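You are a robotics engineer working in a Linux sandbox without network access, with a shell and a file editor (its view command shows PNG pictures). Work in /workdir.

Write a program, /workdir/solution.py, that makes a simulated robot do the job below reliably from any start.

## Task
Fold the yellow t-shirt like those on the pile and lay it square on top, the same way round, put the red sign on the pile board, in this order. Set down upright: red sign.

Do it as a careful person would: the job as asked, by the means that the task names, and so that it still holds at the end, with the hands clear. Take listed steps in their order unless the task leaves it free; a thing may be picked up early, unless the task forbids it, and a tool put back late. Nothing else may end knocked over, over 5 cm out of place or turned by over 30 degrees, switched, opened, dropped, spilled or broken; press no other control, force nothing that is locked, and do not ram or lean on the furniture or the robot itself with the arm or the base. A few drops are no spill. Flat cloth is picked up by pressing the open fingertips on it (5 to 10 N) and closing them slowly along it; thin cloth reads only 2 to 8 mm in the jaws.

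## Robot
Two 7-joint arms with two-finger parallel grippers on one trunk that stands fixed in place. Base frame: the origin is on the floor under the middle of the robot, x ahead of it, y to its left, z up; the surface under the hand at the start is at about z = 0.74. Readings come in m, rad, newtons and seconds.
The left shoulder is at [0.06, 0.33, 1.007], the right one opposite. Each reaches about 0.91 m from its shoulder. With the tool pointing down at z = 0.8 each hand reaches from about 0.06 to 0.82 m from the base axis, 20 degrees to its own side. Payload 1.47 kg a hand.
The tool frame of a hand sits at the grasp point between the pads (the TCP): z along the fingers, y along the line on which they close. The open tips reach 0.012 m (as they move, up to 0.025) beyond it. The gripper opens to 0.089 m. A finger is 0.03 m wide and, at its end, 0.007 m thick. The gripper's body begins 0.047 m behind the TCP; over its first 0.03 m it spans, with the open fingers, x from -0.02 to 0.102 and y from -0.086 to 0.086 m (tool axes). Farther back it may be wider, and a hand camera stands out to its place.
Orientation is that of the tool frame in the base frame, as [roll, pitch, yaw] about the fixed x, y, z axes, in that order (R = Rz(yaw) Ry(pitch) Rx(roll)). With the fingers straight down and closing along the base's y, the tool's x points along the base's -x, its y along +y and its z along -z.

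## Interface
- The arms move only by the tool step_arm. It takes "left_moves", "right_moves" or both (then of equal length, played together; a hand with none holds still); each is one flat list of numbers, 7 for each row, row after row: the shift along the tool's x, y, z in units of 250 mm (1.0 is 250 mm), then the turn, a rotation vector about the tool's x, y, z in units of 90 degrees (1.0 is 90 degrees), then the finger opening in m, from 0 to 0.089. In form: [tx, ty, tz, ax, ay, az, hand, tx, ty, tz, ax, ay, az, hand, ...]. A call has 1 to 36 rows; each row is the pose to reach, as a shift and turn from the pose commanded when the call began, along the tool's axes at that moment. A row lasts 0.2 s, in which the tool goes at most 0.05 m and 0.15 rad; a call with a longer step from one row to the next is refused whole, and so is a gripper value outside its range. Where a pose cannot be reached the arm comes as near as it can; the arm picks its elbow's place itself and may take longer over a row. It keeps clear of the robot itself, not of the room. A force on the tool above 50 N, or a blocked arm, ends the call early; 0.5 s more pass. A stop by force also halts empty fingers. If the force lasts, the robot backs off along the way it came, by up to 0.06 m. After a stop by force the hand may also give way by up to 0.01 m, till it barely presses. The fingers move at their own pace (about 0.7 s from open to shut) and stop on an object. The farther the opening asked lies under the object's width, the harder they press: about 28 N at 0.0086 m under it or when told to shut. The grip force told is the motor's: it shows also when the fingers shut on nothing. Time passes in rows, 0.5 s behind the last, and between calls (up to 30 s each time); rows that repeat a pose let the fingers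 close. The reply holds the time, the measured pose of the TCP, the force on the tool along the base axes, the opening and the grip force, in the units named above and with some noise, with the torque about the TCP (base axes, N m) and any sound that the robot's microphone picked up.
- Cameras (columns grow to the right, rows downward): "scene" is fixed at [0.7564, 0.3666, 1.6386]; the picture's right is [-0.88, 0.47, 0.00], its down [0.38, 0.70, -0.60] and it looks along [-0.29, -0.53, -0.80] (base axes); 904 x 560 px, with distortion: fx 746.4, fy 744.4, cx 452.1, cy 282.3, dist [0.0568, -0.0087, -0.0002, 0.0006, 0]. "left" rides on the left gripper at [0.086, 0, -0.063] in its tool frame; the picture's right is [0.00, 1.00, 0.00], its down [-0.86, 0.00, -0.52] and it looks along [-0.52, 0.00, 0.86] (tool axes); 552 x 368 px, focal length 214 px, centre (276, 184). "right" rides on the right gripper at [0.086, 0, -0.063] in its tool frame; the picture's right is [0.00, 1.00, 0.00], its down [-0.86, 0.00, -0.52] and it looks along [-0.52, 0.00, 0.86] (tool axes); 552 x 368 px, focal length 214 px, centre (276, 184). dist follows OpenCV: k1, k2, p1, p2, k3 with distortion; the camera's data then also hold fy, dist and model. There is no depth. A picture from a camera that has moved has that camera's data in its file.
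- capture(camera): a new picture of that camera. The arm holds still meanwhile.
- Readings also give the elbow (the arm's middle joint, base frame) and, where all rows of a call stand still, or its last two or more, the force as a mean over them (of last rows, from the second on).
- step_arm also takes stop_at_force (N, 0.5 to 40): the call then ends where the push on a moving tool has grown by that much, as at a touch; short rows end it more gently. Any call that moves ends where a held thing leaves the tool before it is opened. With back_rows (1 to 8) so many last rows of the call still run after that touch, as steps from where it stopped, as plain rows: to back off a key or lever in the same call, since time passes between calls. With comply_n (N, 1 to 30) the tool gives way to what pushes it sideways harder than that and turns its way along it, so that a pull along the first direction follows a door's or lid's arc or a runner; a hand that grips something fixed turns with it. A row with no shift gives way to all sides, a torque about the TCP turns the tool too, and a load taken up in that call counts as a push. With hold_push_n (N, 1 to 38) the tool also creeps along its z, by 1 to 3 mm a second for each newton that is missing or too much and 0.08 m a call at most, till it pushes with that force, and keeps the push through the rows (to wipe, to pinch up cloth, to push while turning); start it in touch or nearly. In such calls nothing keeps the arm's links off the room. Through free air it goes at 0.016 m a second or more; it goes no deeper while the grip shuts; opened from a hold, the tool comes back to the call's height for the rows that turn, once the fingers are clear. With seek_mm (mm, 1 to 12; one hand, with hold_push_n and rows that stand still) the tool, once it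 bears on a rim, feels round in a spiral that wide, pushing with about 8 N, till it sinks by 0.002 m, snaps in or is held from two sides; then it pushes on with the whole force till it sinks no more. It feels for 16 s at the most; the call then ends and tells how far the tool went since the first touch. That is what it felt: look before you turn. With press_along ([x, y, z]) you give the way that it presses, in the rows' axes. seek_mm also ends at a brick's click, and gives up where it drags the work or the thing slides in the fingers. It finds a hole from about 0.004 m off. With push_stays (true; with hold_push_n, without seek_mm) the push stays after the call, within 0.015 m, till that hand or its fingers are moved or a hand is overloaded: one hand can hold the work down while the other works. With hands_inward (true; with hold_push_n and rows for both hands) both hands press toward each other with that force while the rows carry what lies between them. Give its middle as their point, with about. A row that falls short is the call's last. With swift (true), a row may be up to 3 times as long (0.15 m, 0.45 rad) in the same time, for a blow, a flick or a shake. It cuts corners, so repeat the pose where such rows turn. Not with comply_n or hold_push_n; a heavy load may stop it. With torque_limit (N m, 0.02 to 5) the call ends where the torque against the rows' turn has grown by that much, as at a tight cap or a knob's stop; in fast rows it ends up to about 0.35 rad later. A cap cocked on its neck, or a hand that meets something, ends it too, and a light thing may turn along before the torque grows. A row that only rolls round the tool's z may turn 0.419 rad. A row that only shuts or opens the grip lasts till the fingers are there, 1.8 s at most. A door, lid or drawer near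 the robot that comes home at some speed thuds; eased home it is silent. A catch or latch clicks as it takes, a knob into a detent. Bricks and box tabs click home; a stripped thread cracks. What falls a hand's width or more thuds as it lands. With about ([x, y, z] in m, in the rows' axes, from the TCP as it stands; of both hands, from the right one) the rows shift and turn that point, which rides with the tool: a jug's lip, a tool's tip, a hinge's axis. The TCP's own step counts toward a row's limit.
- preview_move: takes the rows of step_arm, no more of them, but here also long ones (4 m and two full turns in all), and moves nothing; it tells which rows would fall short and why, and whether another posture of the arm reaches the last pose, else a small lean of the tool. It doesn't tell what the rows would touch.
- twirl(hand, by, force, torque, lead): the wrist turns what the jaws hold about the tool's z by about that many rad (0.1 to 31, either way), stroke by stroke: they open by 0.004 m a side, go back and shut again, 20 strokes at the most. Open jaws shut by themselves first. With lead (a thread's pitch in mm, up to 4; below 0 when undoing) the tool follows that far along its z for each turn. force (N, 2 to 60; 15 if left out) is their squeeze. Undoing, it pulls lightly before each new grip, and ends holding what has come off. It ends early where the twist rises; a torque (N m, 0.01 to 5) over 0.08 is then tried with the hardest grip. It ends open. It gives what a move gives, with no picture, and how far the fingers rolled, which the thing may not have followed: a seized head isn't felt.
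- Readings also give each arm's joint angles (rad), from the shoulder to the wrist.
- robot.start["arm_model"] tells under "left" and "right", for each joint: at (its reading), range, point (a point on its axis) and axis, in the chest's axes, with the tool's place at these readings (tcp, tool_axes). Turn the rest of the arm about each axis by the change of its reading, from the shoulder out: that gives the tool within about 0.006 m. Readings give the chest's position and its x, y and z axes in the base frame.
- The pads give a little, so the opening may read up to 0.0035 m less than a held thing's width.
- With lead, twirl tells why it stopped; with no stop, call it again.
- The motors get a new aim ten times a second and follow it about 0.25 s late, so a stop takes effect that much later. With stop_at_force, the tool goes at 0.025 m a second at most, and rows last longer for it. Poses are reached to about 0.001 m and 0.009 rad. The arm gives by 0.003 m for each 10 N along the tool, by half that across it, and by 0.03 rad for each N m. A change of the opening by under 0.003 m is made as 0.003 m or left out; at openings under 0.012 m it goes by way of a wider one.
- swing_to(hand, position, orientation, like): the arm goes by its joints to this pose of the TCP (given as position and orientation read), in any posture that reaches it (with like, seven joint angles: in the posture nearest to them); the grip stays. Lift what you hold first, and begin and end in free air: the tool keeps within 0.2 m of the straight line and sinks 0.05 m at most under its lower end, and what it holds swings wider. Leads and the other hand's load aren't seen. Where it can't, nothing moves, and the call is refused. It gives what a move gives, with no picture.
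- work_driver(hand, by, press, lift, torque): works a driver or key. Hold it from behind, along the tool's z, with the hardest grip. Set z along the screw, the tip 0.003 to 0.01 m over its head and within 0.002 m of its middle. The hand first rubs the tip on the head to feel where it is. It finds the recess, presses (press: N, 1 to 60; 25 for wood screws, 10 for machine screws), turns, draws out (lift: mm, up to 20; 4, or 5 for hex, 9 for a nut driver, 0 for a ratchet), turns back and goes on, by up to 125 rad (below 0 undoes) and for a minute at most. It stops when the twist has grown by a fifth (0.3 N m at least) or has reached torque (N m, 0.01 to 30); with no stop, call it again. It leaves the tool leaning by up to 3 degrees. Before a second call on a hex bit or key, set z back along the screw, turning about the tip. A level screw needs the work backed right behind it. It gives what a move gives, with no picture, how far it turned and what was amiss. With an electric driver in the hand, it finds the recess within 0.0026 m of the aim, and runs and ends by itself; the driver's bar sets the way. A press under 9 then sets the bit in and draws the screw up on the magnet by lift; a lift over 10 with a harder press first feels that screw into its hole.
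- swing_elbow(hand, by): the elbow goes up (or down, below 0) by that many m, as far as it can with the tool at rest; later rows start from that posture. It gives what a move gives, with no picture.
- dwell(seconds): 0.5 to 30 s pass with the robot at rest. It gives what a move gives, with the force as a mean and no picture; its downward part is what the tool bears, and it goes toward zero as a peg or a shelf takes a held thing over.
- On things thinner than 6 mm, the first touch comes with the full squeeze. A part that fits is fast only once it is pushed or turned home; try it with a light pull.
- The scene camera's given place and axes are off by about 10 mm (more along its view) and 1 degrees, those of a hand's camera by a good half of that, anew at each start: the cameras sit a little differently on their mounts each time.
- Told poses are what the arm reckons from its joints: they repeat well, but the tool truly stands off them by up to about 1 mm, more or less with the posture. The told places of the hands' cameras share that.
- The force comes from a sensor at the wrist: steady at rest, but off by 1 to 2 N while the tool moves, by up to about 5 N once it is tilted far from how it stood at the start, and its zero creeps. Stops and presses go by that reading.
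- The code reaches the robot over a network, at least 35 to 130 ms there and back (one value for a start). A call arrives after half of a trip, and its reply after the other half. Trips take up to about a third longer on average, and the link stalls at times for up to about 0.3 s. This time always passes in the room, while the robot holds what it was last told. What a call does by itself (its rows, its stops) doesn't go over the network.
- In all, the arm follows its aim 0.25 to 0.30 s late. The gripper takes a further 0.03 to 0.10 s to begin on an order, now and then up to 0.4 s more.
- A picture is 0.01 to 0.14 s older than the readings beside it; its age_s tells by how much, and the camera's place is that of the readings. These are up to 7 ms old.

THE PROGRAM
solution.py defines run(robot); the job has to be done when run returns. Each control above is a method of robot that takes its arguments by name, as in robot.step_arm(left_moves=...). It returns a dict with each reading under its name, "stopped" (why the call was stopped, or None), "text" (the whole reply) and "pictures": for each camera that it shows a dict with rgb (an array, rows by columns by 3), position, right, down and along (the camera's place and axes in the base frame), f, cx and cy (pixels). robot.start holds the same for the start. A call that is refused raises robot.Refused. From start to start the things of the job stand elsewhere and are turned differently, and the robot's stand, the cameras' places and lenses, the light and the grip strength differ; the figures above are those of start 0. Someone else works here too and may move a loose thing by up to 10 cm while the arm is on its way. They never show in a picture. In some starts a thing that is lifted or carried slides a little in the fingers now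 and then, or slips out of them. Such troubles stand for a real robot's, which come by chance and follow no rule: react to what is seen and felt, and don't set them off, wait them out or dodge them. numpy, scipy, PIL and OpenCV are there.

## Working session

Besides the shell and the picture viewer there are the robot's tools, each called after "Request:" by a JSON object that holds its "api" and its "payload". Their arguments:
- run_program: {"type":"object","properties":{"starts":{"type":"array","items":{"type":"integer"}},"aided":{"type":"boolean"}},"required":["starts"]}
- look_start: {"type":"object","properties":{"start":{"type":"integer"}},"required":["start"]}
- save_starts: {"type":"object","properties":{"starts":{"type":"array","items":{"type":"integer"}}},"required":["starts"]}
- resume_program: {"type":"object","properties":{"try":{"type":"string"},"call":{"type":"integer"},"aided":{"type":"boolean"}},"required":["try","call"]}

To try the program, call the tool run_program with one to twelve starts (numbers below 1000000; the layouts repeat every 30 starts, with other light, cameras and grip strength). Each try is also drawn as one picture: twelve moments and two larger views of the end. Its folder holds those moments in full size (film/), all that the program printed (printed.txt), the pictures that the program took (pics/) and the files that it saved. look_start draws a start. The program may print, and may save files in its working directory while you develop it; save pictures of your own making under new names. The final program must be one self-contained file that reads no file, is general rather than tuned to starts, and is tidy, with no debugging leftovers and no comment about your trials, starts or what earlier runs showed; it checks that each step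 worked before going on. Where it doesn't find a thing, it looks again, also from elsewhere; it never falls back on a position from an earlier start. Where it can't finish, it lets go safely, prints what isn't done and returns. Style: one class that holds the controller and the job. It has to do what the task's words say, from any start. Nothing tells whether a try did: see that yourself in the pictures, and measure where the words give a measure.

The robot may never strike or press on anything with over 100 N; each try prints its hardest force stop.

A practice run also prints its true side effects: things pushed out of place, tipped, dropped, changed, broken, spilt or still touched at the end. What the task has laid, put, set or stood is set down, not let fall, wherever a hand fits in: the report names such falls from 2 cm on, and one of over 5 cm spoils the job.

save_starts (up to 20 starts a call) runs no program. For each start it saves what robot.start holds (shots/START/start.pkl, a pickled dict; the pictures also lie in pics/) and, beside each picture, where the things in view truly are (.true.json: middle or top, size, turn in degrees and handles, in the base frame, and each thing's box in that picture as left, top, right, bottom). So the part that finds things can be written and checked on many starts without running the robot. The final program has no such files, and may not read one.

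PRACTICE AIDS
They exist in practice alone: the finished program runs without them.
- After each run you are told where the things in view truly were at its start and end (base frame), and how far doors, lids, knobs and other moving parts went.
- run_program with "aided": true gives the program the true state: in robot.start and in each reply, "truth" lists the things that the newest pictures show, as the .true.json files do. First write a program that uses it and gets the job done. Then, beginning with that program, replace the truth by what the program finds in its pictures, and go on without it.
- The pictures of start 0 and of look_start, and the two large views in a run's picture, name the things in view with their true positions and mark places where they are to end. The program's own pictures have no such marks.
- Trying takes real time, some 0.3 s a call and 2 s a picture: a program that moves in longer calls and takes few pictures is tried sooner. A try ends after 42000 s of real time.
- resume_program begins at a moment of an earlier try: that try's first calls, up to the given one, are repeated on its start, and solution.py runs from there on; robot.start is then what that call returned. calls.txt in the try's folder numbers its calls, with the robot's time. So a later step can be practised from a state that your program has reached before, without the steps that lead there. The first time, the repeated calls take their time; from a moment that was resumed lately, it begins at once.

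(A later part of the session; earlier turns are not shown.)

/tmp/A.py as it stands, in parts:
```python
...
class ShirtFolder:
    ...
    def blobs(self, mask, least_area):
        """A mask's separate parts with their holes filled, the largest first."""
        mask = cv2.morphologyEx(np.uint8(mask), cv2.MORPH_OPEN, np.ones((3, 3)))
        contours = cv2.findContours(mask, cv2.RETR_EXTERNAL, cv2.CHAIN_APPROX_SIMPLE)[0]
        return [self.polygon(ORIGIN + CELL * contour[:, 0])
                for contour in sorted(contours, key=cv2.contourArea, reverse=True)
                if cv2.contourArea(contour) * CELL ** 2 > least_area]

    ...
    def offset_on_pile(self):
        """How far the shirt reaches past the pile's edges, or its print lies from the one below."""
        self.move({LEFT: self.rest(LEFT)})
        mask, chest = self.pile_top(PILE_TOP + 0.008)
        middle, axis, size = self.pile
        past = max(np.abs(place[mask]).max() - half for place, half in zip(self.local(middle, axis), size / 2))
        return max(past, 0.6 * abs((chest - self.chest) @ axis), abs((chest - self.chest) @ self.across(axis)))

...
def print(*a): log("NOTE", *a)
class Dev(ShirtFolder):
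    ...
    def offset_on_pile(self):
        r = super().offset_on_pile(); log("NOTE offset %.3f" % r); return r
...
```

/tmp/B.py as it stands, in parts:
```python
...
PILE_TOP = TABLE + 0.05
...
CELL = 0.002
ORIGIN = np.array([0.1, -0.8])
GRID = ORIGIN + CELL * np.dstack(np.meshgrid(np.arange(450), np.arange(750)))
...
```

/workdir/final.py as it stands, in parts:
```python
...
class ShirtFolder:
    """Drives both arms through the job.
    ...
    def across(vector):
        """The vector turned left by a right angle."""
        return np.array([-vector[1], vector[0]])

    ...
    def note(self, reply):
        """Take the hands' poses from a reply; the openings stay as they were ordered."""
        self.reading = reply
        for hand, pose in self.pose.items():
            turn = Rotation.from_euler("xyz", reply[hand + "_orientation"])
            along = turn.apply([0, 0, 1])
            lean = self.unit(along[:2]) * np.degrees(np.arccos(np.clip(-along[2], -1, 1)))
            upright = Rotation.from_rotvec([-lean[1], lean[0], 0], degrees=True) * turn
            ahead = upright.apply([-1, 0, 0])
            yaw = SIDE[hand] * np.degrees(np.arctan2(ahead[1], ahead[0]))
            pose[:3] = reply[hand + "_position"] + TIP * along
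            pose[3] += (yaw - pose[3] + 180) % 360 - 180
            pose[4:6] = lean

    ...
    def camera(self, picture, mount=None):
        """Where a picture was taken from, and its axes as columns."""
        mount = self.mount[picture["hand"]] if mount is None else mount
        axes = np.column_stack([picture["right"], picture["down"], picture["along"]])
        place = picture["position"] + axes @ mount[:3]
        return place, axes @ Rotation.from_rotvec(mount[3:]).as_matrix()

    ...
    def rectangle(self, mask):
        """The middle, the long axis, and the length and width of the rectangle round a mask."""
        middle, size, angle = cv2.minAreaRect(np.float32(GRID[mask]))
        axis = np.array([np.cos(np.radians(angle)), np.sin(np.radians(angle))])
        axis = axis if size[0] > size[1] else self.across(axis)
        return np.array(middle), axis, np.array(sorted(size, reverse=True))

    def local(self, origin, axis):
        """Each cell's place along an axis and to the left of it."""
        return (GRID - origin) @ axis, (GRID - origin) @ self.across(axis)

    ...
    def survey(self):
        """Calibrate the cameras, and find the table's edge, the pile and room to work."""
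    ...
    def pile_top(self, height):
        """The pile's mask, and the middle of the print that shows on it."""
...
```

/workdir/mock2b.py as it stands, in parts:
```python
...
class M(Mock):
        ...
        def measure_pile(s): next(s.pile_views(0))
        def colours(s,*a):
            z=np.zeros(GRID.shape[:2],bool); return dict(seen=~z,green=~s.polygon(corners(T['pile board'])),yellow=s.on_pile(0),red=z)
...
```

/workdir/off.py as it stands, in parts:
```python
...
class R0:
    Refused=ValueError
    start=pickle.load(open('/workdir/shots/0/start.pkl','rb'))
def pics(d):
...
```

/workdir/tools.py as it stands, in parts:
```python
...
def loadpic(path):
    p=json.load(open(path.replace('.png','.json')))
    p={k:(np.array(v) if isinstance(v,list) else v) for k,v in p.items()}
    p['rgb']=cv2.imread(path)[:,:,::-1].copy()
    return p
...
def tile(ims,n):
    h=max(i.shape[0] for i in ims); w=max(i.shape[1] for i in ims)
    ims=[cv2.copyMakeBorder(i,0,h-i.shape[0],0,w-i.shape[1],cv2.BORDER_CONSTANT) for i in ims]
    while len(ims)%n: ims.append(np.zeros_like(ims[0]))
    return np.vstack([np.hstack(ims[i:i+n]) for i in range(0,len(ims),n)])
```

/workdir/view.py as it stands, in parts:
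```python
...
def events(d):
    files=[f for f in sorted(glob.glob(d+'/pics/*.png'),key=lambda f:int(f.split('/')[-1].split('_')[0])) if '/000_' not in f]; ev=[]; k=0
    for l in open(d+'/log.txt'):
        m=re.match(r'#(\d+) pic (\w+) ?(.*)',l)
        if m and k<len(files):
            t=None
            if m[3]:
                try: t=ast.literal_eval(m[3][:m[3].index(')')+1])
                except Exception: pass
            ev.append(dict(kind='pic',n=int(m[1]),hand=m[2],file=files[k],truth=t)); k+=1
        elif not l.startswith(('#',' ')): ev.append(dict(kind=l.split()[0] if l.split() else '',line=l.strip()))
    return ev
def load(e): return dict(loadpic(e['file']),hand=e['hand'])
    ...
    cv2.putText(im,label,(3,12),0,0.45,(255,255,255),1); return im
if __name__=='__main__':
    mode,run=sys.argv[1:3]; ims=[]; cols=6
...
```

Request:
{"api": "run_program", "payload": {"starts": [3000,3019,3004,3005,3009,3013,3015,3016,3021,3023,3026,3028]}}

```text
start 3000: the program ran to its end; ended at 481 s after 200 calls; force stops 0; side effects: none; picture: runs/017_start3000/film.png
truly, at the start (base frame, m): yellow t-shirt middle [0.561, 0.078, 0.774], its own corners (two of the hem, then the upper outer ends) [[0.62, 0.084, 0.742], [0.579, 0.079, 0.741], [0.524, 0.176, 0.741], [0.607, 0.002, 0.741]], the middle of its top edge [0.468, 0.085, 0.741], 20% lying open; red sign middle [0.397, -0.24, 0.758], turned -90.0 degrees; pile board top [0.637, -0.315, 0.749], turned -98.0 degrees; pile board middle [0.637, -0.315, 0.744], turned -98.0 degrees; folded yellow t-shirt middle [0.684, -0.316, 0.78], turned -97.0 degrees; folded yellow t-shirt middle [0.677, -0.322, 0.759], turned -99.0 degrees
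truly, at the end (base frame, m): yellow t-shirt middle [0.661, -0.318, 0.806], its own corners (two of the hem, then the upper outer ends) [[0.757, -0.331, 0.797], [0.753, -0.359, 0.805], [0.681, -0.264, 0.806], [0.692, -0.308, 0.814]], the middle of its top edge [0.763, -0.333, 0.795], 25% lying open; red sign middle [0.499, -0.298, 0.767], turned -96.0 degrees; shirt basket middle [0.582, 0.357, 0.765], turned -73.0 degrees; folded yellow t-shirt middle [0.683, -0.316, 0.78], turned -97.0 degrees; pile board middle [0.637, -0.315, 0.744], turned -98.0 degrees; folded yellow t-shirt middle [0.677, -0.322, 0.759], turned -99.0 degrees
Done.

start 3019: the program ran to its end; ended at 642 s after 259 calls; force stops 0; side effects: none; picture: runs/017_start3019/film.png
truly, at the start (base frame, m): yellow t-shirt middle [0.511, 0.078, 0.774], its own corners (two of the hem, then the upper outer ends) [[0.57, 0.084, 0.742], [0.529, 0.079, 0.741], [0.474, 0.176, 0.741], [0.557, 0.002, 0.741]], the middle of its top edge [0.418, 0.085, 0.741], 20% lying open; red sign middle [0.348, -0.238, 0.758], turned -84.0 degrees; pile board top [0.604, -0.308, 0.749], turned -68.0 degrees; folded yellow t-shirt middle [0.645, -0.287, 0.78], turned -67.0 degrees; pile board middle [0.604, -0.308, 0.744], turned -68.0 degrees; folded yellow t-shirt middle [0.642, -0.294, 0.759], turned -70.0 degrees; shirt basket middle [0.588, 0.379, 0.765], turned -89.0 degrees
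truly, at the end (base frame, m): yellow t-shirt middle [0.632, -0.291, 0.804], its own corners (two of the hem, then the upper outer ends) [[0.719, -0.26, 0.806], [0.72, -0.287, 0.813], [0.654, -0.236, 0.804], [0.681, -0.3, 0.811]], the middle of its top edge [0.73, -0.257, 0.796], 27% lying open; red sign middle [0.462, -0.325, 0.767], turned -68.0 degrees; shirt basket middle [0.588, 0.379, 0.765], turned -89.0 degrees; folded yellow t-shirt middle [0.644, -0.287, 0.78], turned -67.0 degrees; pile board middle [0.604, -0.308, 0.744], turned -68.0 degrees; folded yellow t-shirt middle [0.642, -0.294, 0.759], turned -70.0 degrees
Done.

start 3004: the program ran to its end; ended at 438 s after 195 calls; force stops 0; side effects: none; picture: runs/017_start3004/film.png
truly, at the start (base frame, m): yellow t-shirt middle [0.511, 0.078, 0.774], its own corners (two of the hem, then the upper outer ends) [[0.57, 0.084, 0.742], [0.529, 0.079, 0.741], [0.474, 0.176, 0.741], [0.557, 0.002, 0.741]], the middle of its top edge [0.418, 0.085, 0.741], 20% lying open; red sign middle [0.345, -0.258, 0.758], turned -111.0 degrees; pile board top [0.595, -0.318, 0.749], turned -100.0 degrees; pile board middle [0.595, -0.318, 0.744], turned -100.0 degrees; folded yellow t-shirt middle [0.641, -0.321, 0.78], turned -99.0 degrees; folded yellow t-shirt middle [0.635, -0.327, 0.759], turned -102.0 degrees
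truly, at the end (base frame, m): yellow t-shirt middle [0.638, -0.325, 0.805], its own corners (two of the hem, then the upper outer ends) [[0.72, -0.31, 0.802], [0.714, -0.376, 0.8], [0.682, -0.298, 0.816], [0.664, -0.357, 0.806]], the middle of its top edge [0.744, -0.356, 0.792], 29% lying open; red sign middle [0.468, -0.279, 0.767], turned -100.0 degrees; folded yellow t-shirt middle [0.641, -0.321, 0.78], turned -99.0 degrees; pile board middle [0.595, -0.318, 0.744], turned -100.0 degrees; folded yellow t-shirt middle [0.635, -0.326, 0.759], turned -102.0 degrees; shirt basket middle [0.658, 0.424, 0.765], turned -83.0 degrees
Done.

start 3005: the program ran to its end; ended at 889 s after 357 calls; force stops 0; side effects: none; picture: runs/017_start3005/film.png
truly, at the start (base frame, m): yellow t-shirt middle [0.511, 0.078, 0.774], its own corners (two of the hem, then the upper outer ends) [[0.57, 0.084, 0.742], [0.529, 0.079, 0.741], [0.474, 0.176, 0.741], [0.557, 0.002, 0.741]], the middle of its top edge [0.418, 0.085, 0.741], 20% lying open; red sign middle [0.347, -0.24, 0.758], turned -90.0 degrees; pile board top [0.554, -0.324, 0.749], turned -90.0 degrees; folded yellow t-shirt middle [0.6, -0.319, 0.78], turned -89.0 degrees; pile board middle [0.554, -0.324, 0.744], turned -90.0 degrees; folded yellow t-shirt middle [0.595, -0.325, 0.759], turned -91.0 degrees
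truly, at the end (base frame, m): yellow t-shirt middle [0.591, -0.32, 0.806], its own corners (two of the hem, then the upper outer ends) [[0.683, -0.265, 0.797], [0.658, -0.384, 0.801], [0.6, -0.358, 0.802], [0.635, -0.346, 0.815]], the middle of its top edge [0.699, -0.335, 0.797], 29% lying open; red sign middle [0.422, -0.319, 0.767], turned -90.0 degrees; folded yellow t-shirt middle [0.599, -0.321, 0.78], turned -88.0 degrees; pile board middle [0.554, -0.324, 0.744], turned -90.0 degrees; folded yellow t-shirt middle [0.594, -0.326, 0.759], turned -91.0 degrees; shirt basket middle [0.648, 0.396, 0.765], turned -96.0 degrees
Starting over: the shirt doesn't lie square on the pile
Done.

start 3009: the program ran to its end; ended at 2051 s after 749 calls; force stops 0; side effects: none; picture: runs/017_start3009/film.png
truly, at the start (base frame, m): yellow t-shirt middle [0.519, 0.082, 0.774], its own corners (two of the hem, then the upper outer ends) [[0.46, 0.076, 0.742], [0.501, 0.081, 0.741], [0.556, -0.016, 0.741], [0.473, 0.158, 0.741]], the middle of its top edge [0.612, 0.075, 0.741], 21% lying open; red sign middle [0.348, -0.274, 0.758], turned -78.0 degrees; pile board top [0.598, -0.326, 0.749], turned -85.0 degrees; folded yellow t-shirt middle [0.644, -0.318, 0.78], turned -84.0 degrees; pile board middle [0.598, -0.326, 0.744], turned -85.0 degrees; folded yellow t-shirt middle [0.639, -0.324, 0.759], turned -87.0 degrees
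truly, at the end (base frame, m): yellow t-shirt middle [0.632, -0.322, 0.804], its own corners (two of the hem, then the upper outer ends) [[0.726, -0.287, 0.795], [0.736, -0.346, 0.795], [0.672, -0.277, 0.805], [0.681, -0.339, 0.811]], the middle of its top edge [0.736, -0.316, 0.792], 28% lying open; red sign middle [0.464, -0.346, 0.767], turned -83.0 degrees; folded yellow t-shirt middle [0.644, -0.32, 0.78], turned -84.0 degrees; pile board middle [0.598, -0.327, 0.744], turned -85.0 degrees; folded yellow t-shirt middle [0.639, -0.325, 0.759], turned -86.0 degrees; shirt basket middle [0.669, 0.378, 0.765], turned -87.0 degrees
Starting over: the shirt doesn't lie square on the pile
Done.

start 3013: the program ran to its end; ended at 343 s after 159 calls; force stops 0; side effects: none; picture: runs/017_start3013/film.png
truly, at the start (base frame, m): yellow t-shirt middle [0.519, 0.082, 0.774], its own corners (two of the hem, then the upper outer ends) [[0.46, 0.076, 0.742], [0.501, 0.081, 0.741], [0.556, -0.016, 0.741], [0.473, 0.158, 0.741]], the middle of its top edge [0.612, 0.075, 0.741], 21% lying open; red sign middle [0.346, -0.237, 0.758], turned -101.0 degrees; pile board top [0.565, -0.318, 0.749], turned -91.0 degrees; folded yellow t-shirt middle [0.611, -0.314, 0.78], turned -90.0 degrees; pile board middle [0.565, -0.318, 0.744], turned -91.0 degrees; folded yellow t-shirt middle [0.606, -0.32, 0.759], turned -92.0 degrees; shirt basket middle [0.628, 0.363, 0.765], turned -99.0 degrees
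truly, at the end (base frame, m): yellow t-shirt middle [0.609, -0.319, 0.806], its own corners (two of the hem, then the upper outer ends) [[0.696, -0.301, 0.797], [0.656, -0.399, 0.811], [0.66, -0.376, 0.809], [0.679, -0.325, 0.813]], the middle of its top edge [0.725, -0.319, 0.791], 29% lying open; red sign middle [0.436, -0.312, 0.767], turned -90.0 degrees; folded yellow t-shirt middle [0.61, -0.314, 0.78], turned -90.0 degrees; pile board middle [0.565, -0.318, 0.744], turned -91.0 degrees; folded yellow t-shirt middle [0.605, -0.32, 0.759], turned -92.0 degrees; shirt basket middle [0.628, 0.363, 0.765], turned -99.0 degrees
Done.

start 3015: the program ran to its end; ended at 316 s after 149 calls; force stops 0; side effects: none; picture: runs/017_start3015/film.png
truly, at the start (base frame, m): yellow t-shirt middle [0.519, 0.082, 0.774], its own corners (two of the hem, then the upper outer ends) [[0.46, 0.076, 0.742], [0.501, 0.081, 0.741], [0.556, -0.016, 0.741], [0.473, 0.158, 0.741]], the middle of its top edge [0.612, 0.075, 0.741], 21% lying open; red sign middle [0.347, -0.24, 0.758], turned -90.0 degrees; pile board top [0.604, -0.286, 0.749], turned -86.0 degrees; folded yellow t-shirt middle [0.65, -0.278, 0.78], turned -85.0 degrees; pile board middle [0.604, -0.286, 0.744], turned -86.0 degrees; folded yellow t-shirt middle [0.645, -0.284, 0.759], turned -87.0 degrees
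truly, at the end (base frame, m): yellow t-shirt middle [0.64, -0.283, 0.804], its own corners (two of the hem, then the upper outer ends) [[0.714, -0.256, 0.799], [0.73, -0.335, 0.795], [0.662, -0.309, 0.806], [0.684, -0.301, 0.811]], the middle of its top edge [0.75, -0.263, 0.792], 31% lying open; red sign middle [0.47, -0.294, 0.767], turned -84.0 degrees; folded yellow t-shirt middle [0.65, -0.278, 0.78], turned -85.0 degrees; pile board middle [0.604, -0.286, 0.744], turned -86.0 degrees; folded yellow t-shirt middle [0.645, -0.284, 0.759], turned -87.0 degrees; shirt basket middle [0.704, 0.479, 0.765], turned -89.0 degrees
Done.

start 3016: the program ran to its end; ended at 917 s after 358 calls; force stops 0; side effects: none; picture: runs/017_start3016/film.png
truly, at the start (base frame, m): yellow t-shirt middle [0.511, 0.078, 0.774], its own corners (two of the hem, then the upper outer ends) [[0.57, 0.084, 0.742], [0.529, 0.079, 0.741], [0.474, 0.176, 0.741], [0.557, 0.002, 0.741]], the middle of its top edge [0.418, 0.085, 0.741], 20% lying open; red sign middle [0.347, -0.24, 0.758], turned -90.0 degrees; pile board top [0.587, -0.293, 0.749], turned -87.0 degrees; folded yellow t-shirt middle [0.633, -0.285, 0.78], turned -86.0 degrees; pile board middle [0.587, -0.293, 0.744], turned -87.0 degrees; folded yellow t-shirt middle [0.627, -0.291, 0.759], turned -88.0 degrees
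truly, at the end (base frame, m): yellow t-shirt middle [0.633, -0.288, 0.805], its own corners (two of the hem, then the upper outer ends) [[0.725, -0.232, 0.797], [0.725, -0.349, 0.798], [0.677, -0.247, 0.809], [0.666, -0.319, 0.817]], the middle of its top edge [0.742, -0.282, 0.792], 29% lying open; red sign middle [0.46, -0.298, 0.767], turned -84.0 degrees; folded yellow t-shirt middle [0.632, -0.285, 0.78], turned -85.0 degrees; pile board middle [0.587, -0.293, 0.744], turned -87.0 degrees; folded yellow t-shirt middle [0.627, -0.291, 0.759], turned -88.0 degrees; shirt basket middle [0.688, 0.449, 0.765], turned -104.0 degrees
Starting over: the shirt doesn't lie square on the pile
Done.

start 3021: the program ran to its end; ended at 338 s after 156 calls; force stops 0; side effects: none; picture: runs/017_start3021/film.png
truly, at the start (base frame, m): yellow t-shirt middle [0.519, 0.082, 0.774], its own corners (two of the hem, then the upper outer ends) [[0.46, 0.076, 0.742], [0.501, 0.081, 0.741], [0.556, -0.016, 0.741], [0.473, 0.158, 0.741]], the middle of its top edge [0.612, 0.075, 0.741], 21% lying open; red sign middle [0.346, -0.239, 0.758], turned -84.0 degrees; pile board top [0.609, -0.329, 0.749], turned -96.0 degrees; pile board middle [0.609, -0.329, 0.744], turned -96.0 degrees; folded yellow t-shirt middle [0.656, -0.328, 0.78], turned -94.0 degrees; folded yellow t-shirt middle [0.65, -0.334, 0.759], turned -97.0 degrees
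truly, at the end (base frame, m): yellow t-shirt middle [0.653, -0.333, 0.806], its own corners (two of the hem, then the upper outer ends) [[0.74, -0.328, 0.797], [0.743, -0.369, 0.802], [0.679, -0.325, 0.81], [0.695, -0.364, 0.809]], the middle of its top edge [0.762, -0.348, 0.792], 27% lying open; red sign middle [0.48, -0.317, 0.767], turned -93.0 degrees; folded yellow t-shirt middle [0.655, -0.328, 0.78], turned -94.0 degrees; shirt basket middle [0.618, 0.444, 0.765], turned -79.0 degrees; pile board middle [0.609, -0.329, 0.744], turned -96.0 degrees; folded yellow t-shirt middle [0.65, -0.334, 0.759], turned -97.0 degrees
Done.

start 3023: the program ran to its end; ended at 395 s after 166 calls; force stops 0; side effects: none; picture: runs/017_start3023/film.png
truly, at the start (base frame, m): yellow t-shirt middle [0.511, 0.078, 0.774], its own corners (two of the hem, then the upper outer ends) [[0.57, 0.084, 0.742], [0.529, 0.079, 0.741], [0.474, 0.176, 0.741], [0.557, 0.002, 0.741]], the middle of its top edge [0.418, 0.085, 0.741], 20% lying open; red sign middle [0.347, -0.248, 0.758], turned -91.0 degrees; pile board top [0.585, -0.296, 0.749], turned -84.0 degrees; folded yellow t-shirt middle [0.63, -0.286, 0.78], turned -82.0 degrees; pile board middle [0.585, -0.296, 0.744], turned -84.0 degrees; folded yellow t-shirt middle [0.625, -0.293, 0.759], turned -85.0 degrees
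truly, at the end (base frame, m): yellow t-shirt middle [0.62, -0.287, 0.804], its own corners (two of the hem, then the upper outer ends) [[0.713, -0.233, 0.798], [0.712, -0.298, 0.796], [0.651, -0.24, 0.801], [0.653, -0.331, 0.815]], the middle of its top edge [0.731, -0.272, 0.793], 27% lying open; red sign middle [0.452, -0.31, 0.767], turned -82.0 degrees; shirt basket middle [0.579, 0.46, 0.765], turned -82.0 degrees; folded yellow t-shirt middle [0.629, -0.286, 0.78], turned -82.0 degrees; pile board middle [0.585, -0.296, 0.744], turned -84.0 degrees; folded yellow t-shirt middle [0.625, -0.293, 0.759], turned -85.0 degrees
Done.

start 3026: the program ran to its end; ended at 823 s after 313 calls; force stops 0; side effects: none; picture: runs/017_start3026/film.png
truly, at the start (base frame, m): yellow t-shirt middle [0.511, 0.078, 0.774], its own corners (two of the hem, then the upper outer ends) [[0.57, 0.084, 0.742], [0.529, 0.079, 0.741], [0.474, 0.176, 0.741], [0.557, 0.002, 0.741]], the middle of its top edge [0.418, 0.085, 0.741], 20% lying open; red sign middle [0.346, -0.245, 0.758], turned -92.0 degrees; pile board top [0.6, -0.299, 0.749], turned -102.0 degrees; pile board middle [0.6, -0.299, 0.744], turned -102.0 degrees; folded yellow t-shirt middle [0.646, -0.304, 0.78], turned -100.0 degrees; folded yellow t-shirt middle [0.64, -0.309, 0.759], turned -103.0 degrees; shirt basket middle [0.667, 0.419, 0.765], turned -80.0 degrees
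truly, at the end (base frame, m): yellow t-shirt middle [0.634, -0.297, 0.806], its own corners (two of the hem, then the upper outer ends) [[0.72, -0.315, 0.804], [0.696, -0.355, 0.809], [0.679, -0.319, 0.8], [0.665, -0.279, 0.809]], the middle of its top edge [0.741, -0.314, 0.792], 29% lying open; red sign middle [0.466, -0.27, 0.767], turned -101.0 degrees; folded yellow t-shirt middle [0.645, -0.303, 0.78], turned -100.0 degrees; pile board middle [0.6, -0.299, 0.744], turned -102.0 degrees; folded yellow t-shirt middle [0.639, -0.308, 0.759], turned -103.0 degrees; shirt basket middle [0.667, 0.419, 0.765], turned -80.0 degrees
Done.

start 3028: the program ran to its end; ended at 821 s after 339 calls; force stops 0; side effects: none; picture: runs/017_start3028/film.png
truly, at the start (base frame, m): yellow t-shirt middle [0.511, 0.078, 0.774], its own corners (two of the hem, then the upper outer ends) [[0.57, 0.084, 0.742], [0.529, 0.079, 0.741], [0.474, 0.176, 0.741], [0.557, 0.002, 0.741]], the middle of its top edge [0.418, 0.085, 0.741], 20% lying open; red sign middle [0.346, -0.204, 0.758], turned -100.0 degrees; pile board top [0.618, -0.315, 0.749], turned -93.0 degrees; pile board middle [0.618, -0.315, 0.744], turned -93.0 degrees; folded yellow t-shirt middle [0.665, -0.312, 0.78], turned -92.0 degrees
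truly, at the end (base frame, m): yellow t-shirt middle [0.661, -0.311, 0.806], its own corners (two of the hem, then the upper outer ends) [[0.73, -0.299, 0.799], [0.748, -0.344, 0.802], [0.708, -0.284, 0.811], [0.698, -0.366, 0.819]], the middle of its top edge [0.766, -0.317, 0.792], 27% lying open; red sign middle [0.491, -0.31, 0.767], turned -92.0 degrees; shirt basket middle [0.573, 0.464, 0.765], turned -102.0 degrees; folded yellow t-shirt middle [0.663, -0.313, 0.78], turned -92.0 degrees; pile board middle [0.618, -0.315, 0.744], turned -93.0 degrees; folded yellow t-shirt middle [0.658, -0.318, 0.759], turned -94.0 degrees
Starting over: the shirt doesn't lie square on the pile
Done.
```

```bash
cd /workdir; cat piles.py; echo ------; cat meas.py; echo -----; ls runs/017_start3000 runs/017_start3000/film; cat runs/017_start3000/printed.txt; tail -30 runs/017_start3000/calls.txt | cut -c1-200; ls runs/017_start3000/pics | tail -20
```

```text
"""piles.py RUN: every package and its result on the pile"""
from view import *
ims=[]; K=1.55
for d in sorted(glob.glob(f'runs/{sys.argv[1]}_start*')):
    try: ev=events(d); b=folder(d,ev)
    except Exception: continue
    for i,e in enumerate(ev):
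        if e.get('line','').startswith('NOTE package'): pk=[x for x in ev[:i] if x['kind']=='pic'][-2:]; j=i; pl=e['line']
        if not e.get('line','').startswith('NOTE offset'): continue
        before=[x for x in ev[:j] if x['kind']=='pic'][-3]
        b.over_pile=lambda:load(before); b.measure_pile(); c=b.pile[0]
        p=[x for x in ev[:i] if x['kind']=='pic'][-1]; b.over_pile=lambda:load(p); mask,chest=b.pile_top(PILE_TOP+0.008)
        im=disp(b.top_view(load(p),0.80)[0],(c[0]-.15,c[0]+.16),(c[1]-.14,c[1]+.14),K)
        f=lambda q:np.int32([[(c[1]+.14-y)/CELL*K,(c[0]+.16-x)/CELL*K] for x,y in q])
        cv2.polylines(im,[f([c+s*b.pile[1]*b.pile[2][0]/2+t*b.across(b.pile[1])*b.pile[2][1]/2 for s,t in ((1,1),(1,-1),(-1,-1),(-1,1))])],True,(0,0,255),1)
        cv2.circle(im,tuple(map(int,f([b.chest])[0])),2,(0,0,255),-1)
        cv2.putText(im,d.split('start')[1]+' '+e['line'][12:],(3,12),0,0.45,(255,255,255),1)
        m=b.find_shirt(b.colours([load(x) for x in pk],TABLE+0.012)); y=GRID[m][:,1].mean()
        ims.append(np.hstack([disp(merged(b,[load(x) for x in pk],TABLE+0.015),(b.edge-.03,b.edge+.28),(y-.12,y+.12),K)[:len(im)],im[:int(round(155*K))]]))
        al,asd=b.local(c,b.pile[1]); t=p['truth']; loc=lambda q:'(%d %d)'%(1e3*(np.array(q[:2])-c)@b.pile[1],1e3*(np.array(q[:2])-c)@b.across(b.pile[1]))
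        s=chest-b.chest if chest is not None else np.zeros(2)
        print(d[5:],'star %d %d'%(1e3*s@b.pile[1],1e3*s@b.across(b.pile[1])),'past far %d near %d left %d right %d'%tuple(1e3*(np.array([al[mask].max(),-al[mask].min(),asd[mask].max(),-asd[mask].min()])-np.repeat(b.pile[2],2)/2)),*(['neck',loc(t[1]),'hem',loc(t[0][0]),loc(t[0][1]),'top',t[3]] if t else []))
cv2.imwrite('v/a.png',tile(ims,4))
------
"""meas.py RUN: result against the true pile; needs runs/RUN.txt with: start pile_x pile_y yaw neck_x neck_y mid_x mid_y"""
from view import *
run=sys.argv[1]; R=[]
for l in open(f'runs/{run}.txt'):
    n,px,py,yaw,nx,ny,mx,my=map(float,l.split()); d=f'runs/{run}_start{int(n)}'; ev=events(d); b=folder(d,ev)
    c=np.array([px,py]); a=np.radians(yaw+90); ax=np.array([np.cos(a),np.sin(a)]); ac=b.across(ax)
    i=[i for i,e in enumerate(ev) if e.get('line','').startswith('NOTE offset')][-1]
    j=[j for j,e in enumerate(ev[:i]) if e.get('line','').startswith('NOTE package')][-1]
    before=[x for x in ev[:j] if x['kind']=='pic'][-3]; b.over_pile=lambda:load(before); b.measure_pile(); m0=b.pile
    mask0,_=b.pile_top(PILE_TOP-0.01)
    p=[x for x in ev[:i] if x['kind']=='pic'][-1]; b.over_pile=lambda:load(p); mask,chest=b.pile_top(0.806)
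    al,asd=b.local(c,ax); mid=mask&(np.abs(asd)<0.05); side=mask&(np.abs(al)<0.07)
    row=1e3*np.array([(m0[0]-c)@ax,(m0[0]-c)@ac,*m0[2],al[mask0].max(),al[mask0].min(),(np.array([nx,ny])-c)@ax,(np.array([nx,ny])-c)@ac,(np.array([mx,my])-c)@ax,(np.array([mx,my])-c)@ac,al[mid].min(),asd[side].max(),asd[side].min(),(b.chest-c)@ax,(chest-c)@ax]); R.append(row)
    print(int(n),'pile seen mid %3d %3d size %3d %3d far %3d near %4d | neck %3d %3d centroid %3d %3d near %4d left %3d right %4d | star %d %d'%tuple(row),'cam',(b.camera(load(p))[0]-[*c,0]).round(3))
print('mean','pile seen mid %3d %3d size %3d %3d far %3d near %4d | neck %3d %3d centroid %3d %3d near %4d left %3d right %4d | star %d %d'%tuple(np.mean(R,0)))
-----
runs/017_start3000:
calls.txt
film
film.png
pics
printed.txt
solution.py

runs/017_start3000/film:
00_0s.png
01_29s.png
02_51s.png
03_78s.png
04_106s.png
05_133s.png
06_165s.png
07_211s.png
08_269s.png
09_332s.png
10_394s.png
11_481s.png
Done.
171 412.1 s step_arm
172 415.7 s step_arm
173 417.5 s step_arm
174 420.2 s step_arm
175 420.3 s capture
176 423.4 s step_arm
177 423.5 s capture
178 423.6 s capture
179 430.5 s step_arm
180 433.5 s step_arm
181 436.0 s step_arm
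182 443.5 s step_arm
183 446.5 s step_arm
184 452.9 s step_arm
185 458.9 s step_arm
186 459.1 s capture
187 460.0 s step_arm
188 460.1 s capture
189 461.0 s step_arm
190 462.8 s step_arm
191 462.9 s capture
192 465.0 s step_arm
193 465.1 s capture
194 468.0 s step_arm
195 469.7 s step_arm
196 474.9 s step_arm
197 476.7 s step_arm
198 479.3 s step_arm
199 479.4 s capture
200 480.9 s step_arm
204_left.json
204_left.png
205_right.json
205_right.png
213_right.json
213_right.png
215_left.json
215_left.png
216_right.json
216_right.png
225_right.json
225_right.png
227_right.json
227_right.png
230_right.json
230_right.png
232_right.json
232_right.png
239_right.json
239_right.png
```

View /workdir/runs/017_start3000/film.png

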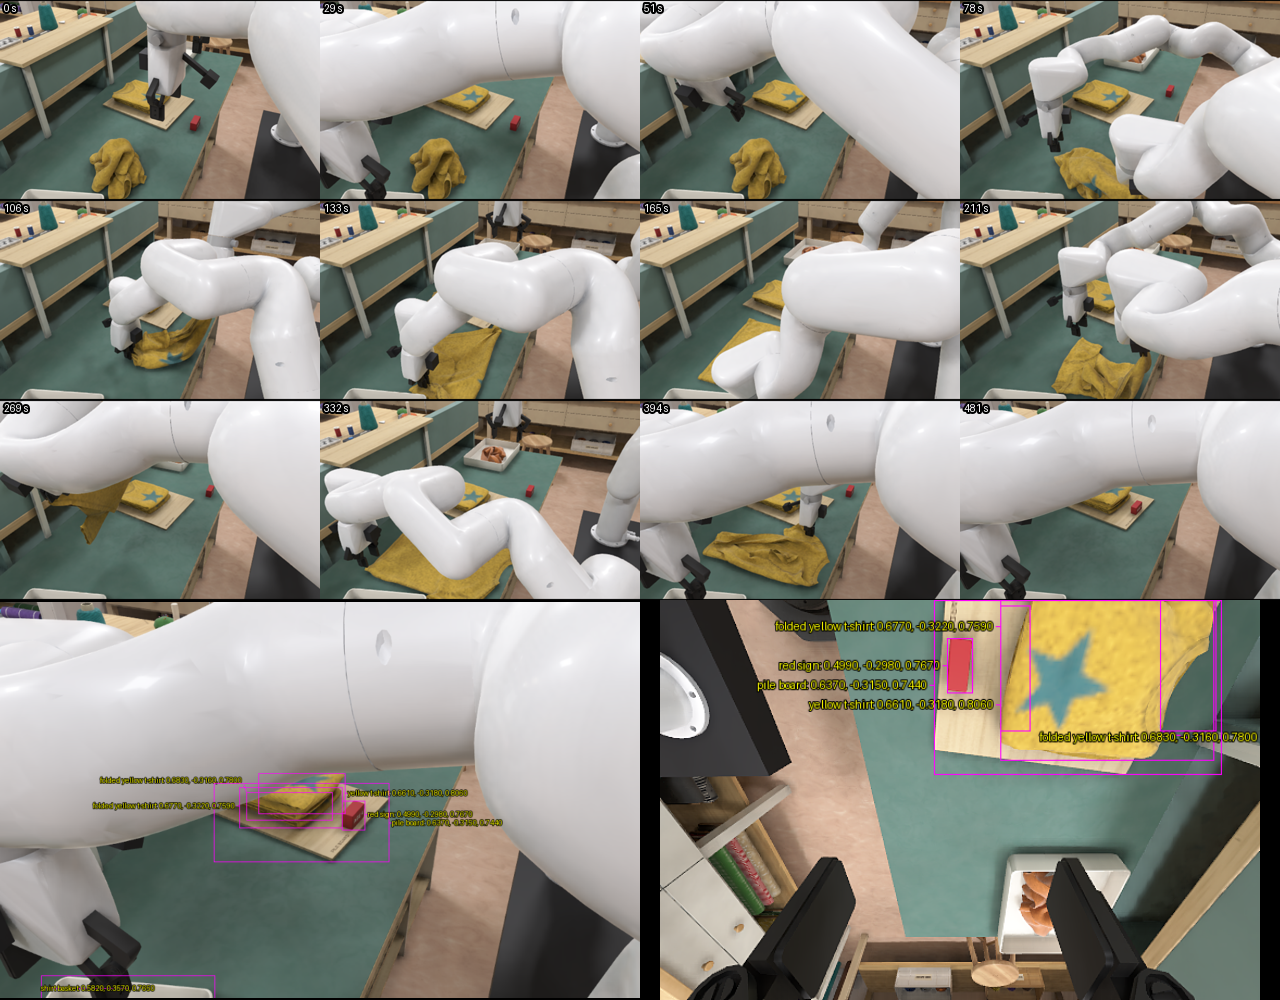

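```bash
cd /workdir; cat > runs/017.txt <<'E'
3000 0.683 -0.316 -97 0.763 -0.333 0.661 -0.318
3019 0.644 -0.287 -67 0.73 -0.257 0.632 -0.291
3004 0.641 -0.321 -99 0.744 -0.356 0.638 -0.325
3005 0.599 -0.321 -88 0.699 -0.335 0.591 -0.32
3009 0.644 -0.32 -84 0.736 -0.316 0.632 -0.322
3013 0.61 -0.314 -90 0.725 -0.319 0.609 -0.319
3015 0.65 -0.278 -85 0.75 -0.263 0.64 -0.283
3016 0.632 -0.285 -85 0.742 -0.282 0.633 -0.288
3021 0.655 -0.328 -94 0.762 -0.348 0.653 -0.333
3023 0.629 -0.286 -82 0.731 -0.272 0.62 -0.287
3026 0.645 -0.303 -100 0.741 -0.314 0.634 -0.297
3028 0.663 -0.313 -92 0.766 -0.317 0.661 -0.311
E
cat > judge.py <<'E'
"""judge.py RUN: last top view of the pile against its true outline (no log needed)"""
import sys,glob,pickle,runpy,numpy as np,cv2
from tools import loadpic,tile
G=runpy.run_path('/workdir/final.py'); globals().update({k:v for k,v in G.items() if not k.startswith('__')})
class R0:
    Refused=ValueError
    start=pickle.load(open('/workdir/shots/0/start.pkl','rb'))
def pics(d):
    return [dict(loadpic(f),hand=f.split('_')[-1][:-4],n=int(f.split('/')[-1].split('_')[0])) for f in sorted(glob.glob(d+'/pics/*.png'),key=lambda f:int(f.split('/')[-1].split('_')[0])) if '/000_' not in f and 'scene' not in f]
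def surveyed(P):
    b=ShirtFolder(R0); it=iter(P); b.snap=lambda h:next(it); b.move=lambda *a,**k:True; b.swing_home=lambda h:None; b.survey(); return b
def warp(b,p,c,ax,z,half=0.16,px=0.0008):
    n=int(2*half/px); u,v=np.meshgrid(np.arange(n),np.arange(n)); al=half-v*px; ac=half-u*px
    W=c+al[...,None]*ax+ac[...,None]*b.across(ax); place,axes=b.camera(p)
    r=(W-place[:2])@axes[:2]+(z-place[2])*axes[2]
    col=(p['cx']-.5+p['f']*r[...,0]/r[...,2]).astype('f4'); row=(p['cy']-.5+p['f']*r[...,1]/r[...,2]).astype('f4')
    im=cv2.remap(np.uint8(p['rgb']),col,row,cv2.INTER_CUBIC)
    return np.ascontiguousarray(np.uint8(np.clip(im*b.gain[p['hand']],0,255))[...,::-1]),lambda a,s:(int((half-s)/px),int((half-a)/px))
if __name__=='__main__':
    run=sys.argv[1]; ims=[]
    for l in open(f'runs/{run}.txt'):
        n,px,py,yaw,nx,ny,mx,my=map(float,l.split()); d=f'runs/{run}_start{int(n)}'; P=pics(d); b=surveyed(P)
        c=np.array([px,py]); a=np.radians(yaw+90); ax=np.array([np.cos(a),np.sin(a)]); ac=b.across(ax)
        ref=P[10]; V=[p for p in P if p['hand']=='right' and np.linalg.norm(np.array(p['position'])-ref['position'])<0.025 and np.dot(p['along'],ref['along'])>0.999]
        p=V[-1]; b.snap=lambda h:p
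        mask,chest=b.pile_top(0.806); al,asd=b.local(c,ax)
        im,f=warp(b,p,c,ax,0.802)
        cv2.rectangle(im,f(.1145,.0945),f(-.1145,-.0945),(0,0,255),1); cv2.rectangle(im,f(.1295,.1095),f(-.1295,-.1095),(255,255,255),1)
        nk=np.array([nx,ny])-c; cv2.circle(im,f(nk@ax,nk@ac),3,(255,0,0),-1)
        cv2.putText(im,str(int(n)),(3,14),0,0.5,(255,255,255),1); ims.append(im)
        m=np.array([mx,my])-c
        print(int(n),len(V),'neck %d %d centroid %d %d | far %d near %d left %d right %d | star shift %d %d'%tuple(1e3*np.array([nk@ax,nk@ac,m@ax,m@ac,al[mask].max(),al[mask].min(),asd[mask].max(),asd[mask].min(),(chest-b.chest)@ax,(chest-b.chest)@ac])))
    cv2.imwrite('v/a.png',tile(ims,4))
E
python judge.py 017
```

```text
3000 4 neck 81 -7 centroid -21 -4 | far 92 near -122 left 83 right -91 | star shift -4 -9
3019 4 neck 90 -5 centroid -12 1 | far 96 near -118 left 95 right -98 | star shift -2 1
3004 4 neck 107 -18 centroid -2 -4 | far 108 near -111 left 102 right -104 | star shift 21 -10
3005 6 neck 99 -17 centroid -7 1 | far 108 near -113 left 96 right -102 | star shift 16 -5
3009 6 neck 91 -5 centroid -12 0 | far 99 near -115 left 101 right -98 | star shift -1 -11
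3013 4 neck 114 -5 centroid -1 -5 | far 107 near -103 left 97 right -98 | star shift 27 -1
3015 4 neck 100 6 centroid -10 -4 | far 107 near -115 left 102 right -101 | star shift 16 0
3016 6 neck 109 -6 centroid 0 -3 | far 114 near -104 left 95 right -64 | star shift 16 -6
3021 4 neck 108 -12 centroid -1 -5 | far 110 near -107 left 91 right -97 | star shift 14 1
3023 4 neck 102 0 centroid -9 0 | far 109 near -112 left 93 right -80 | star shift 8 -2
3026 4 neck 96 5 centroid -11 3 | far 102 near -119 left 104 right -91 | star shift 9 17
3028 6 neck 103 0 centroid -2 1 | far 109 near -105 left 96 right -89 | star shift 22 6
```

View /workdir/v/a.png

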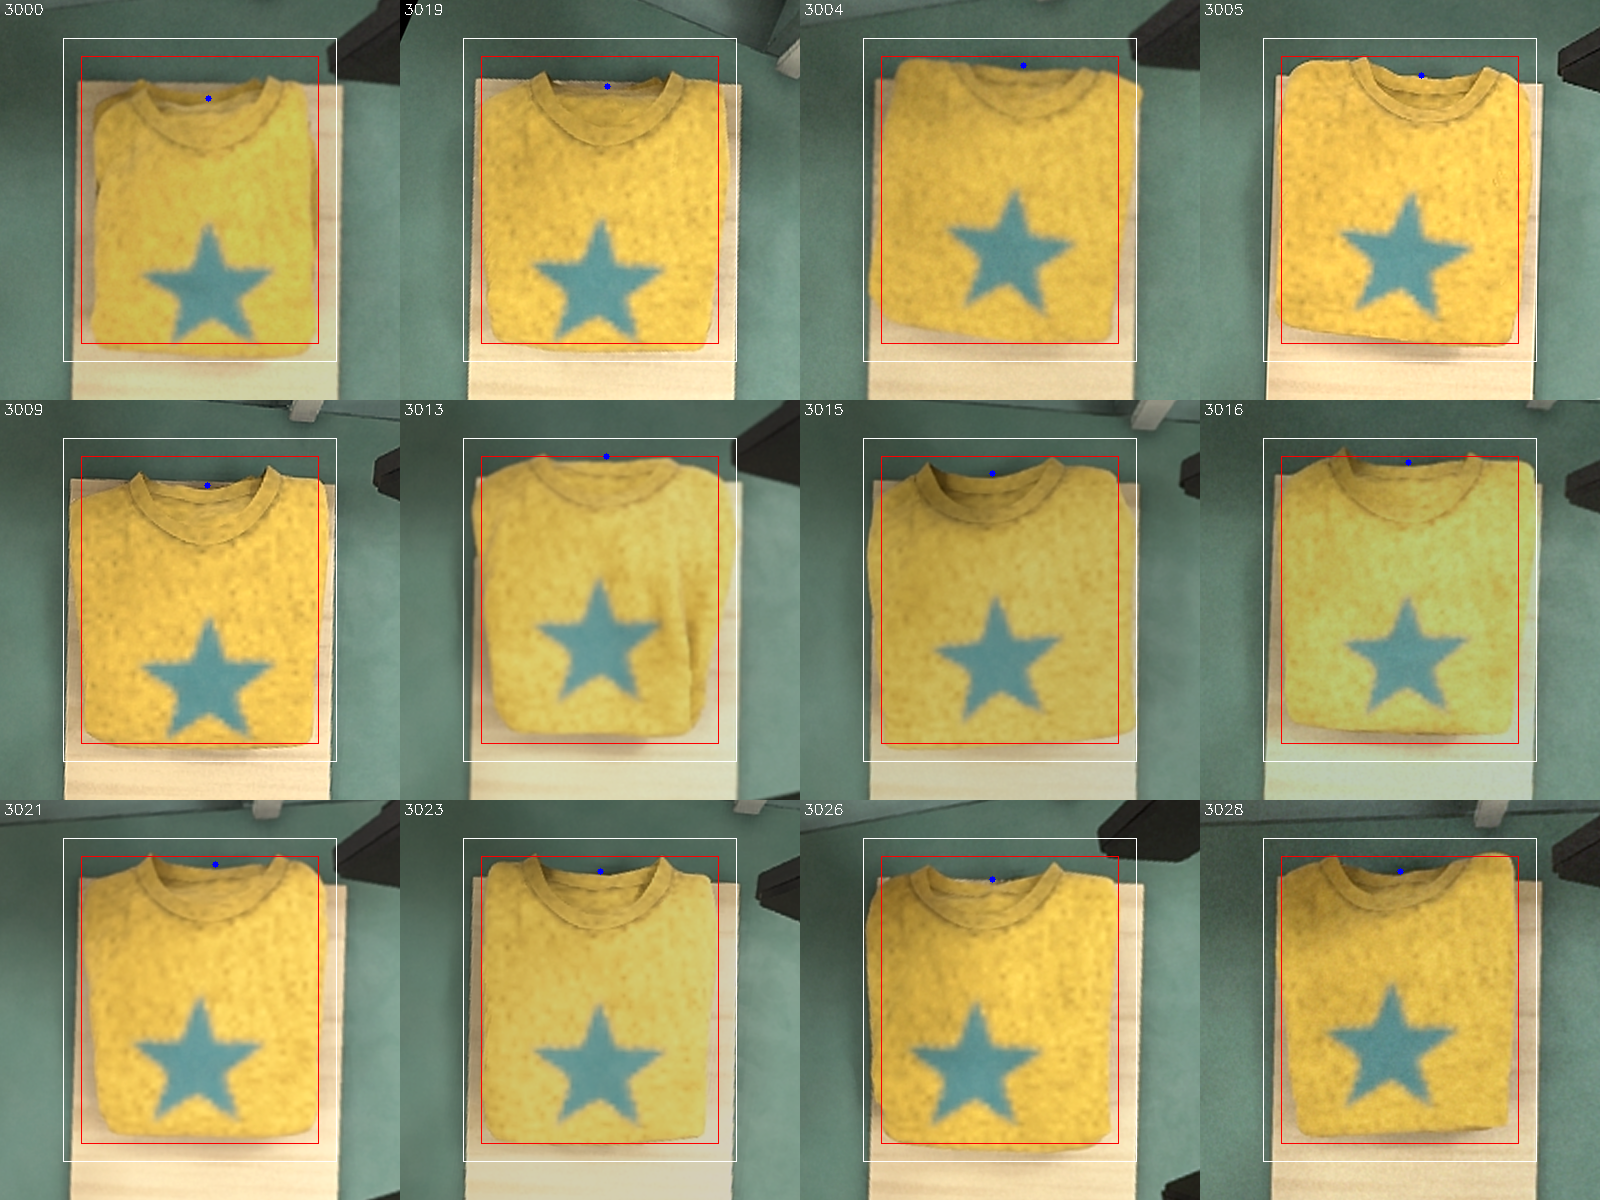

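```bash
cd /workdir; cat > j2.py <<'E'
from judge import *
run=sys.argv[1]; ims=[]
for l in open(f'runs/{run}.txt'):
    n,px,py,yaw,nx,ny,mx,my=map(float,l.split())
    if str(int(n)) not in sys.argv[2:]: continue
    d=f'runs/{run}_start{int(n)}'; P=pics(d); b=surveyed(P)
    c=np.array([px,py]); a=np.radians(yaw+90); ax=np.array([np.cos(a),np.sin(a)]); ac=b.across(ax)
    ref=P[10]; V=[p for p in P if p['hand']=='right' and np.linalg.norm(np.array(p['position'])-ref['position'])<0.025 and np.dot(p['along'],ref['along'])>0.999]
    for k,p in enumerate(V[1:-1]):
        b.snap=lambda h:p; z=PILE_TOP+(0.008 if k%2 else -0.01)
        im,f=warp(b,p,c,ax,z); mask,chest=b.pile_top(z)
        rim=max(cv2.findContours(np.uint8(mask),cv2.RETR_EXTERNAL,cv2.CHAIN_APPROX_NONE)[0],key=len)[:,0]*CELL+ORIGIN-c
        cv2.polylines(im,[np.int32([f(q@ax,q@ac) for q in rim])],True,(255,0,0),1)
        cv2.rectangle(im,f(.1145,.0945),f(-.1145,-.0945),(0,0,255),1)
        if k%2: t='off %.3f'%b.offset_on_pile()
        else: b.measure_pile(); t='%s %s'%((1e3*np.array([(b.pile[0]-c)@ax,(b.pile[0]-c)@ac])).round(),(1e3*b.pile[2]).round())
        cv2.putText(im,f"{int(n)} #{p['n']} {t}",(3,14),0,0.5,(255,255,255),1); ims.append(im)
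    print(n,b.gain)
cv2.imwrite('v/a.png',tile(ims,4))
E
python j2.py 017 3005 3009 3016 3028
```

```text
3005.0 {'left': array([1.13043478, 1.12068966, 1.13861386]), 'right': array([1.15555556, 1.09243697, 1.11650485])}
3009.0 {'left': array([1.14285714, 1.08333333, 1.02678571]), 'right': array([1.00970874, 0.94890511, 0.87121212])}Traceback (most recent call last):
  File "/workdir/j2.py", line 11, in <module>
    im,f=warp(b,p,c,ax,z); mask,chest=b.pile_top(z)
                                      ~~~~~~~~~~^^^
  File "/workdir/final.py", line 468, in pile_top
    raise RuntimeError("no shirt shows its front on the pile")
RuntimeError: no shirt shows its front on the pile
```

```bash
cd /workdir; python - <<'E'
import re
s=open('j2.py').read()
s=s.replace("im,f=warp(b,p,c,ax,z); mask,chest=b.pile_top(z)","im,f=warp(b,p,c,ax,z); mask=b.blobs(b.colours([p],z)['yellow']&(np.linalg.norm(GRID-c,axis=2)<.25),0.001)[0]")
s=s.replace("        if k%2: t='off %.3f'%b.offset_on_pile()\n        else: b.measure_pile(); t=","        t='FAIL'\n        try:\n          if k%2: t='off %.3f'%b.offset_on_pile()\n          else: b.measure_pile(); t=")
s=s.replace("        cv2.putText","        except RuntimeError: pass\n        cv2.putText")
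open('j2.py','w').write(s)
E
python j2.py 017 3005 3009 3016 3028
```

```text
3005.0 {'left': array([1.13043478, 1.12068966, 1.13861386]), 'right': array([1.15555556, 1.09243697, 1.11650485])}
3009.0 {'left': array([1.14285714, 1.08333333, 1.02678571]), 'right': array([1.00970874, 0.94890511, 0.87121212])}
3016.0 {'left': array([0.832     , 0.89041096, 0.92      ]), 'right': array([0.74820144, 0.79754601, 0.81560284])}
3028.0 {'left': array([1.06122449, 1.03174603, 1.07476636]), 'right': array([0.95412844, 1.02362205, 1.13861386])}
```

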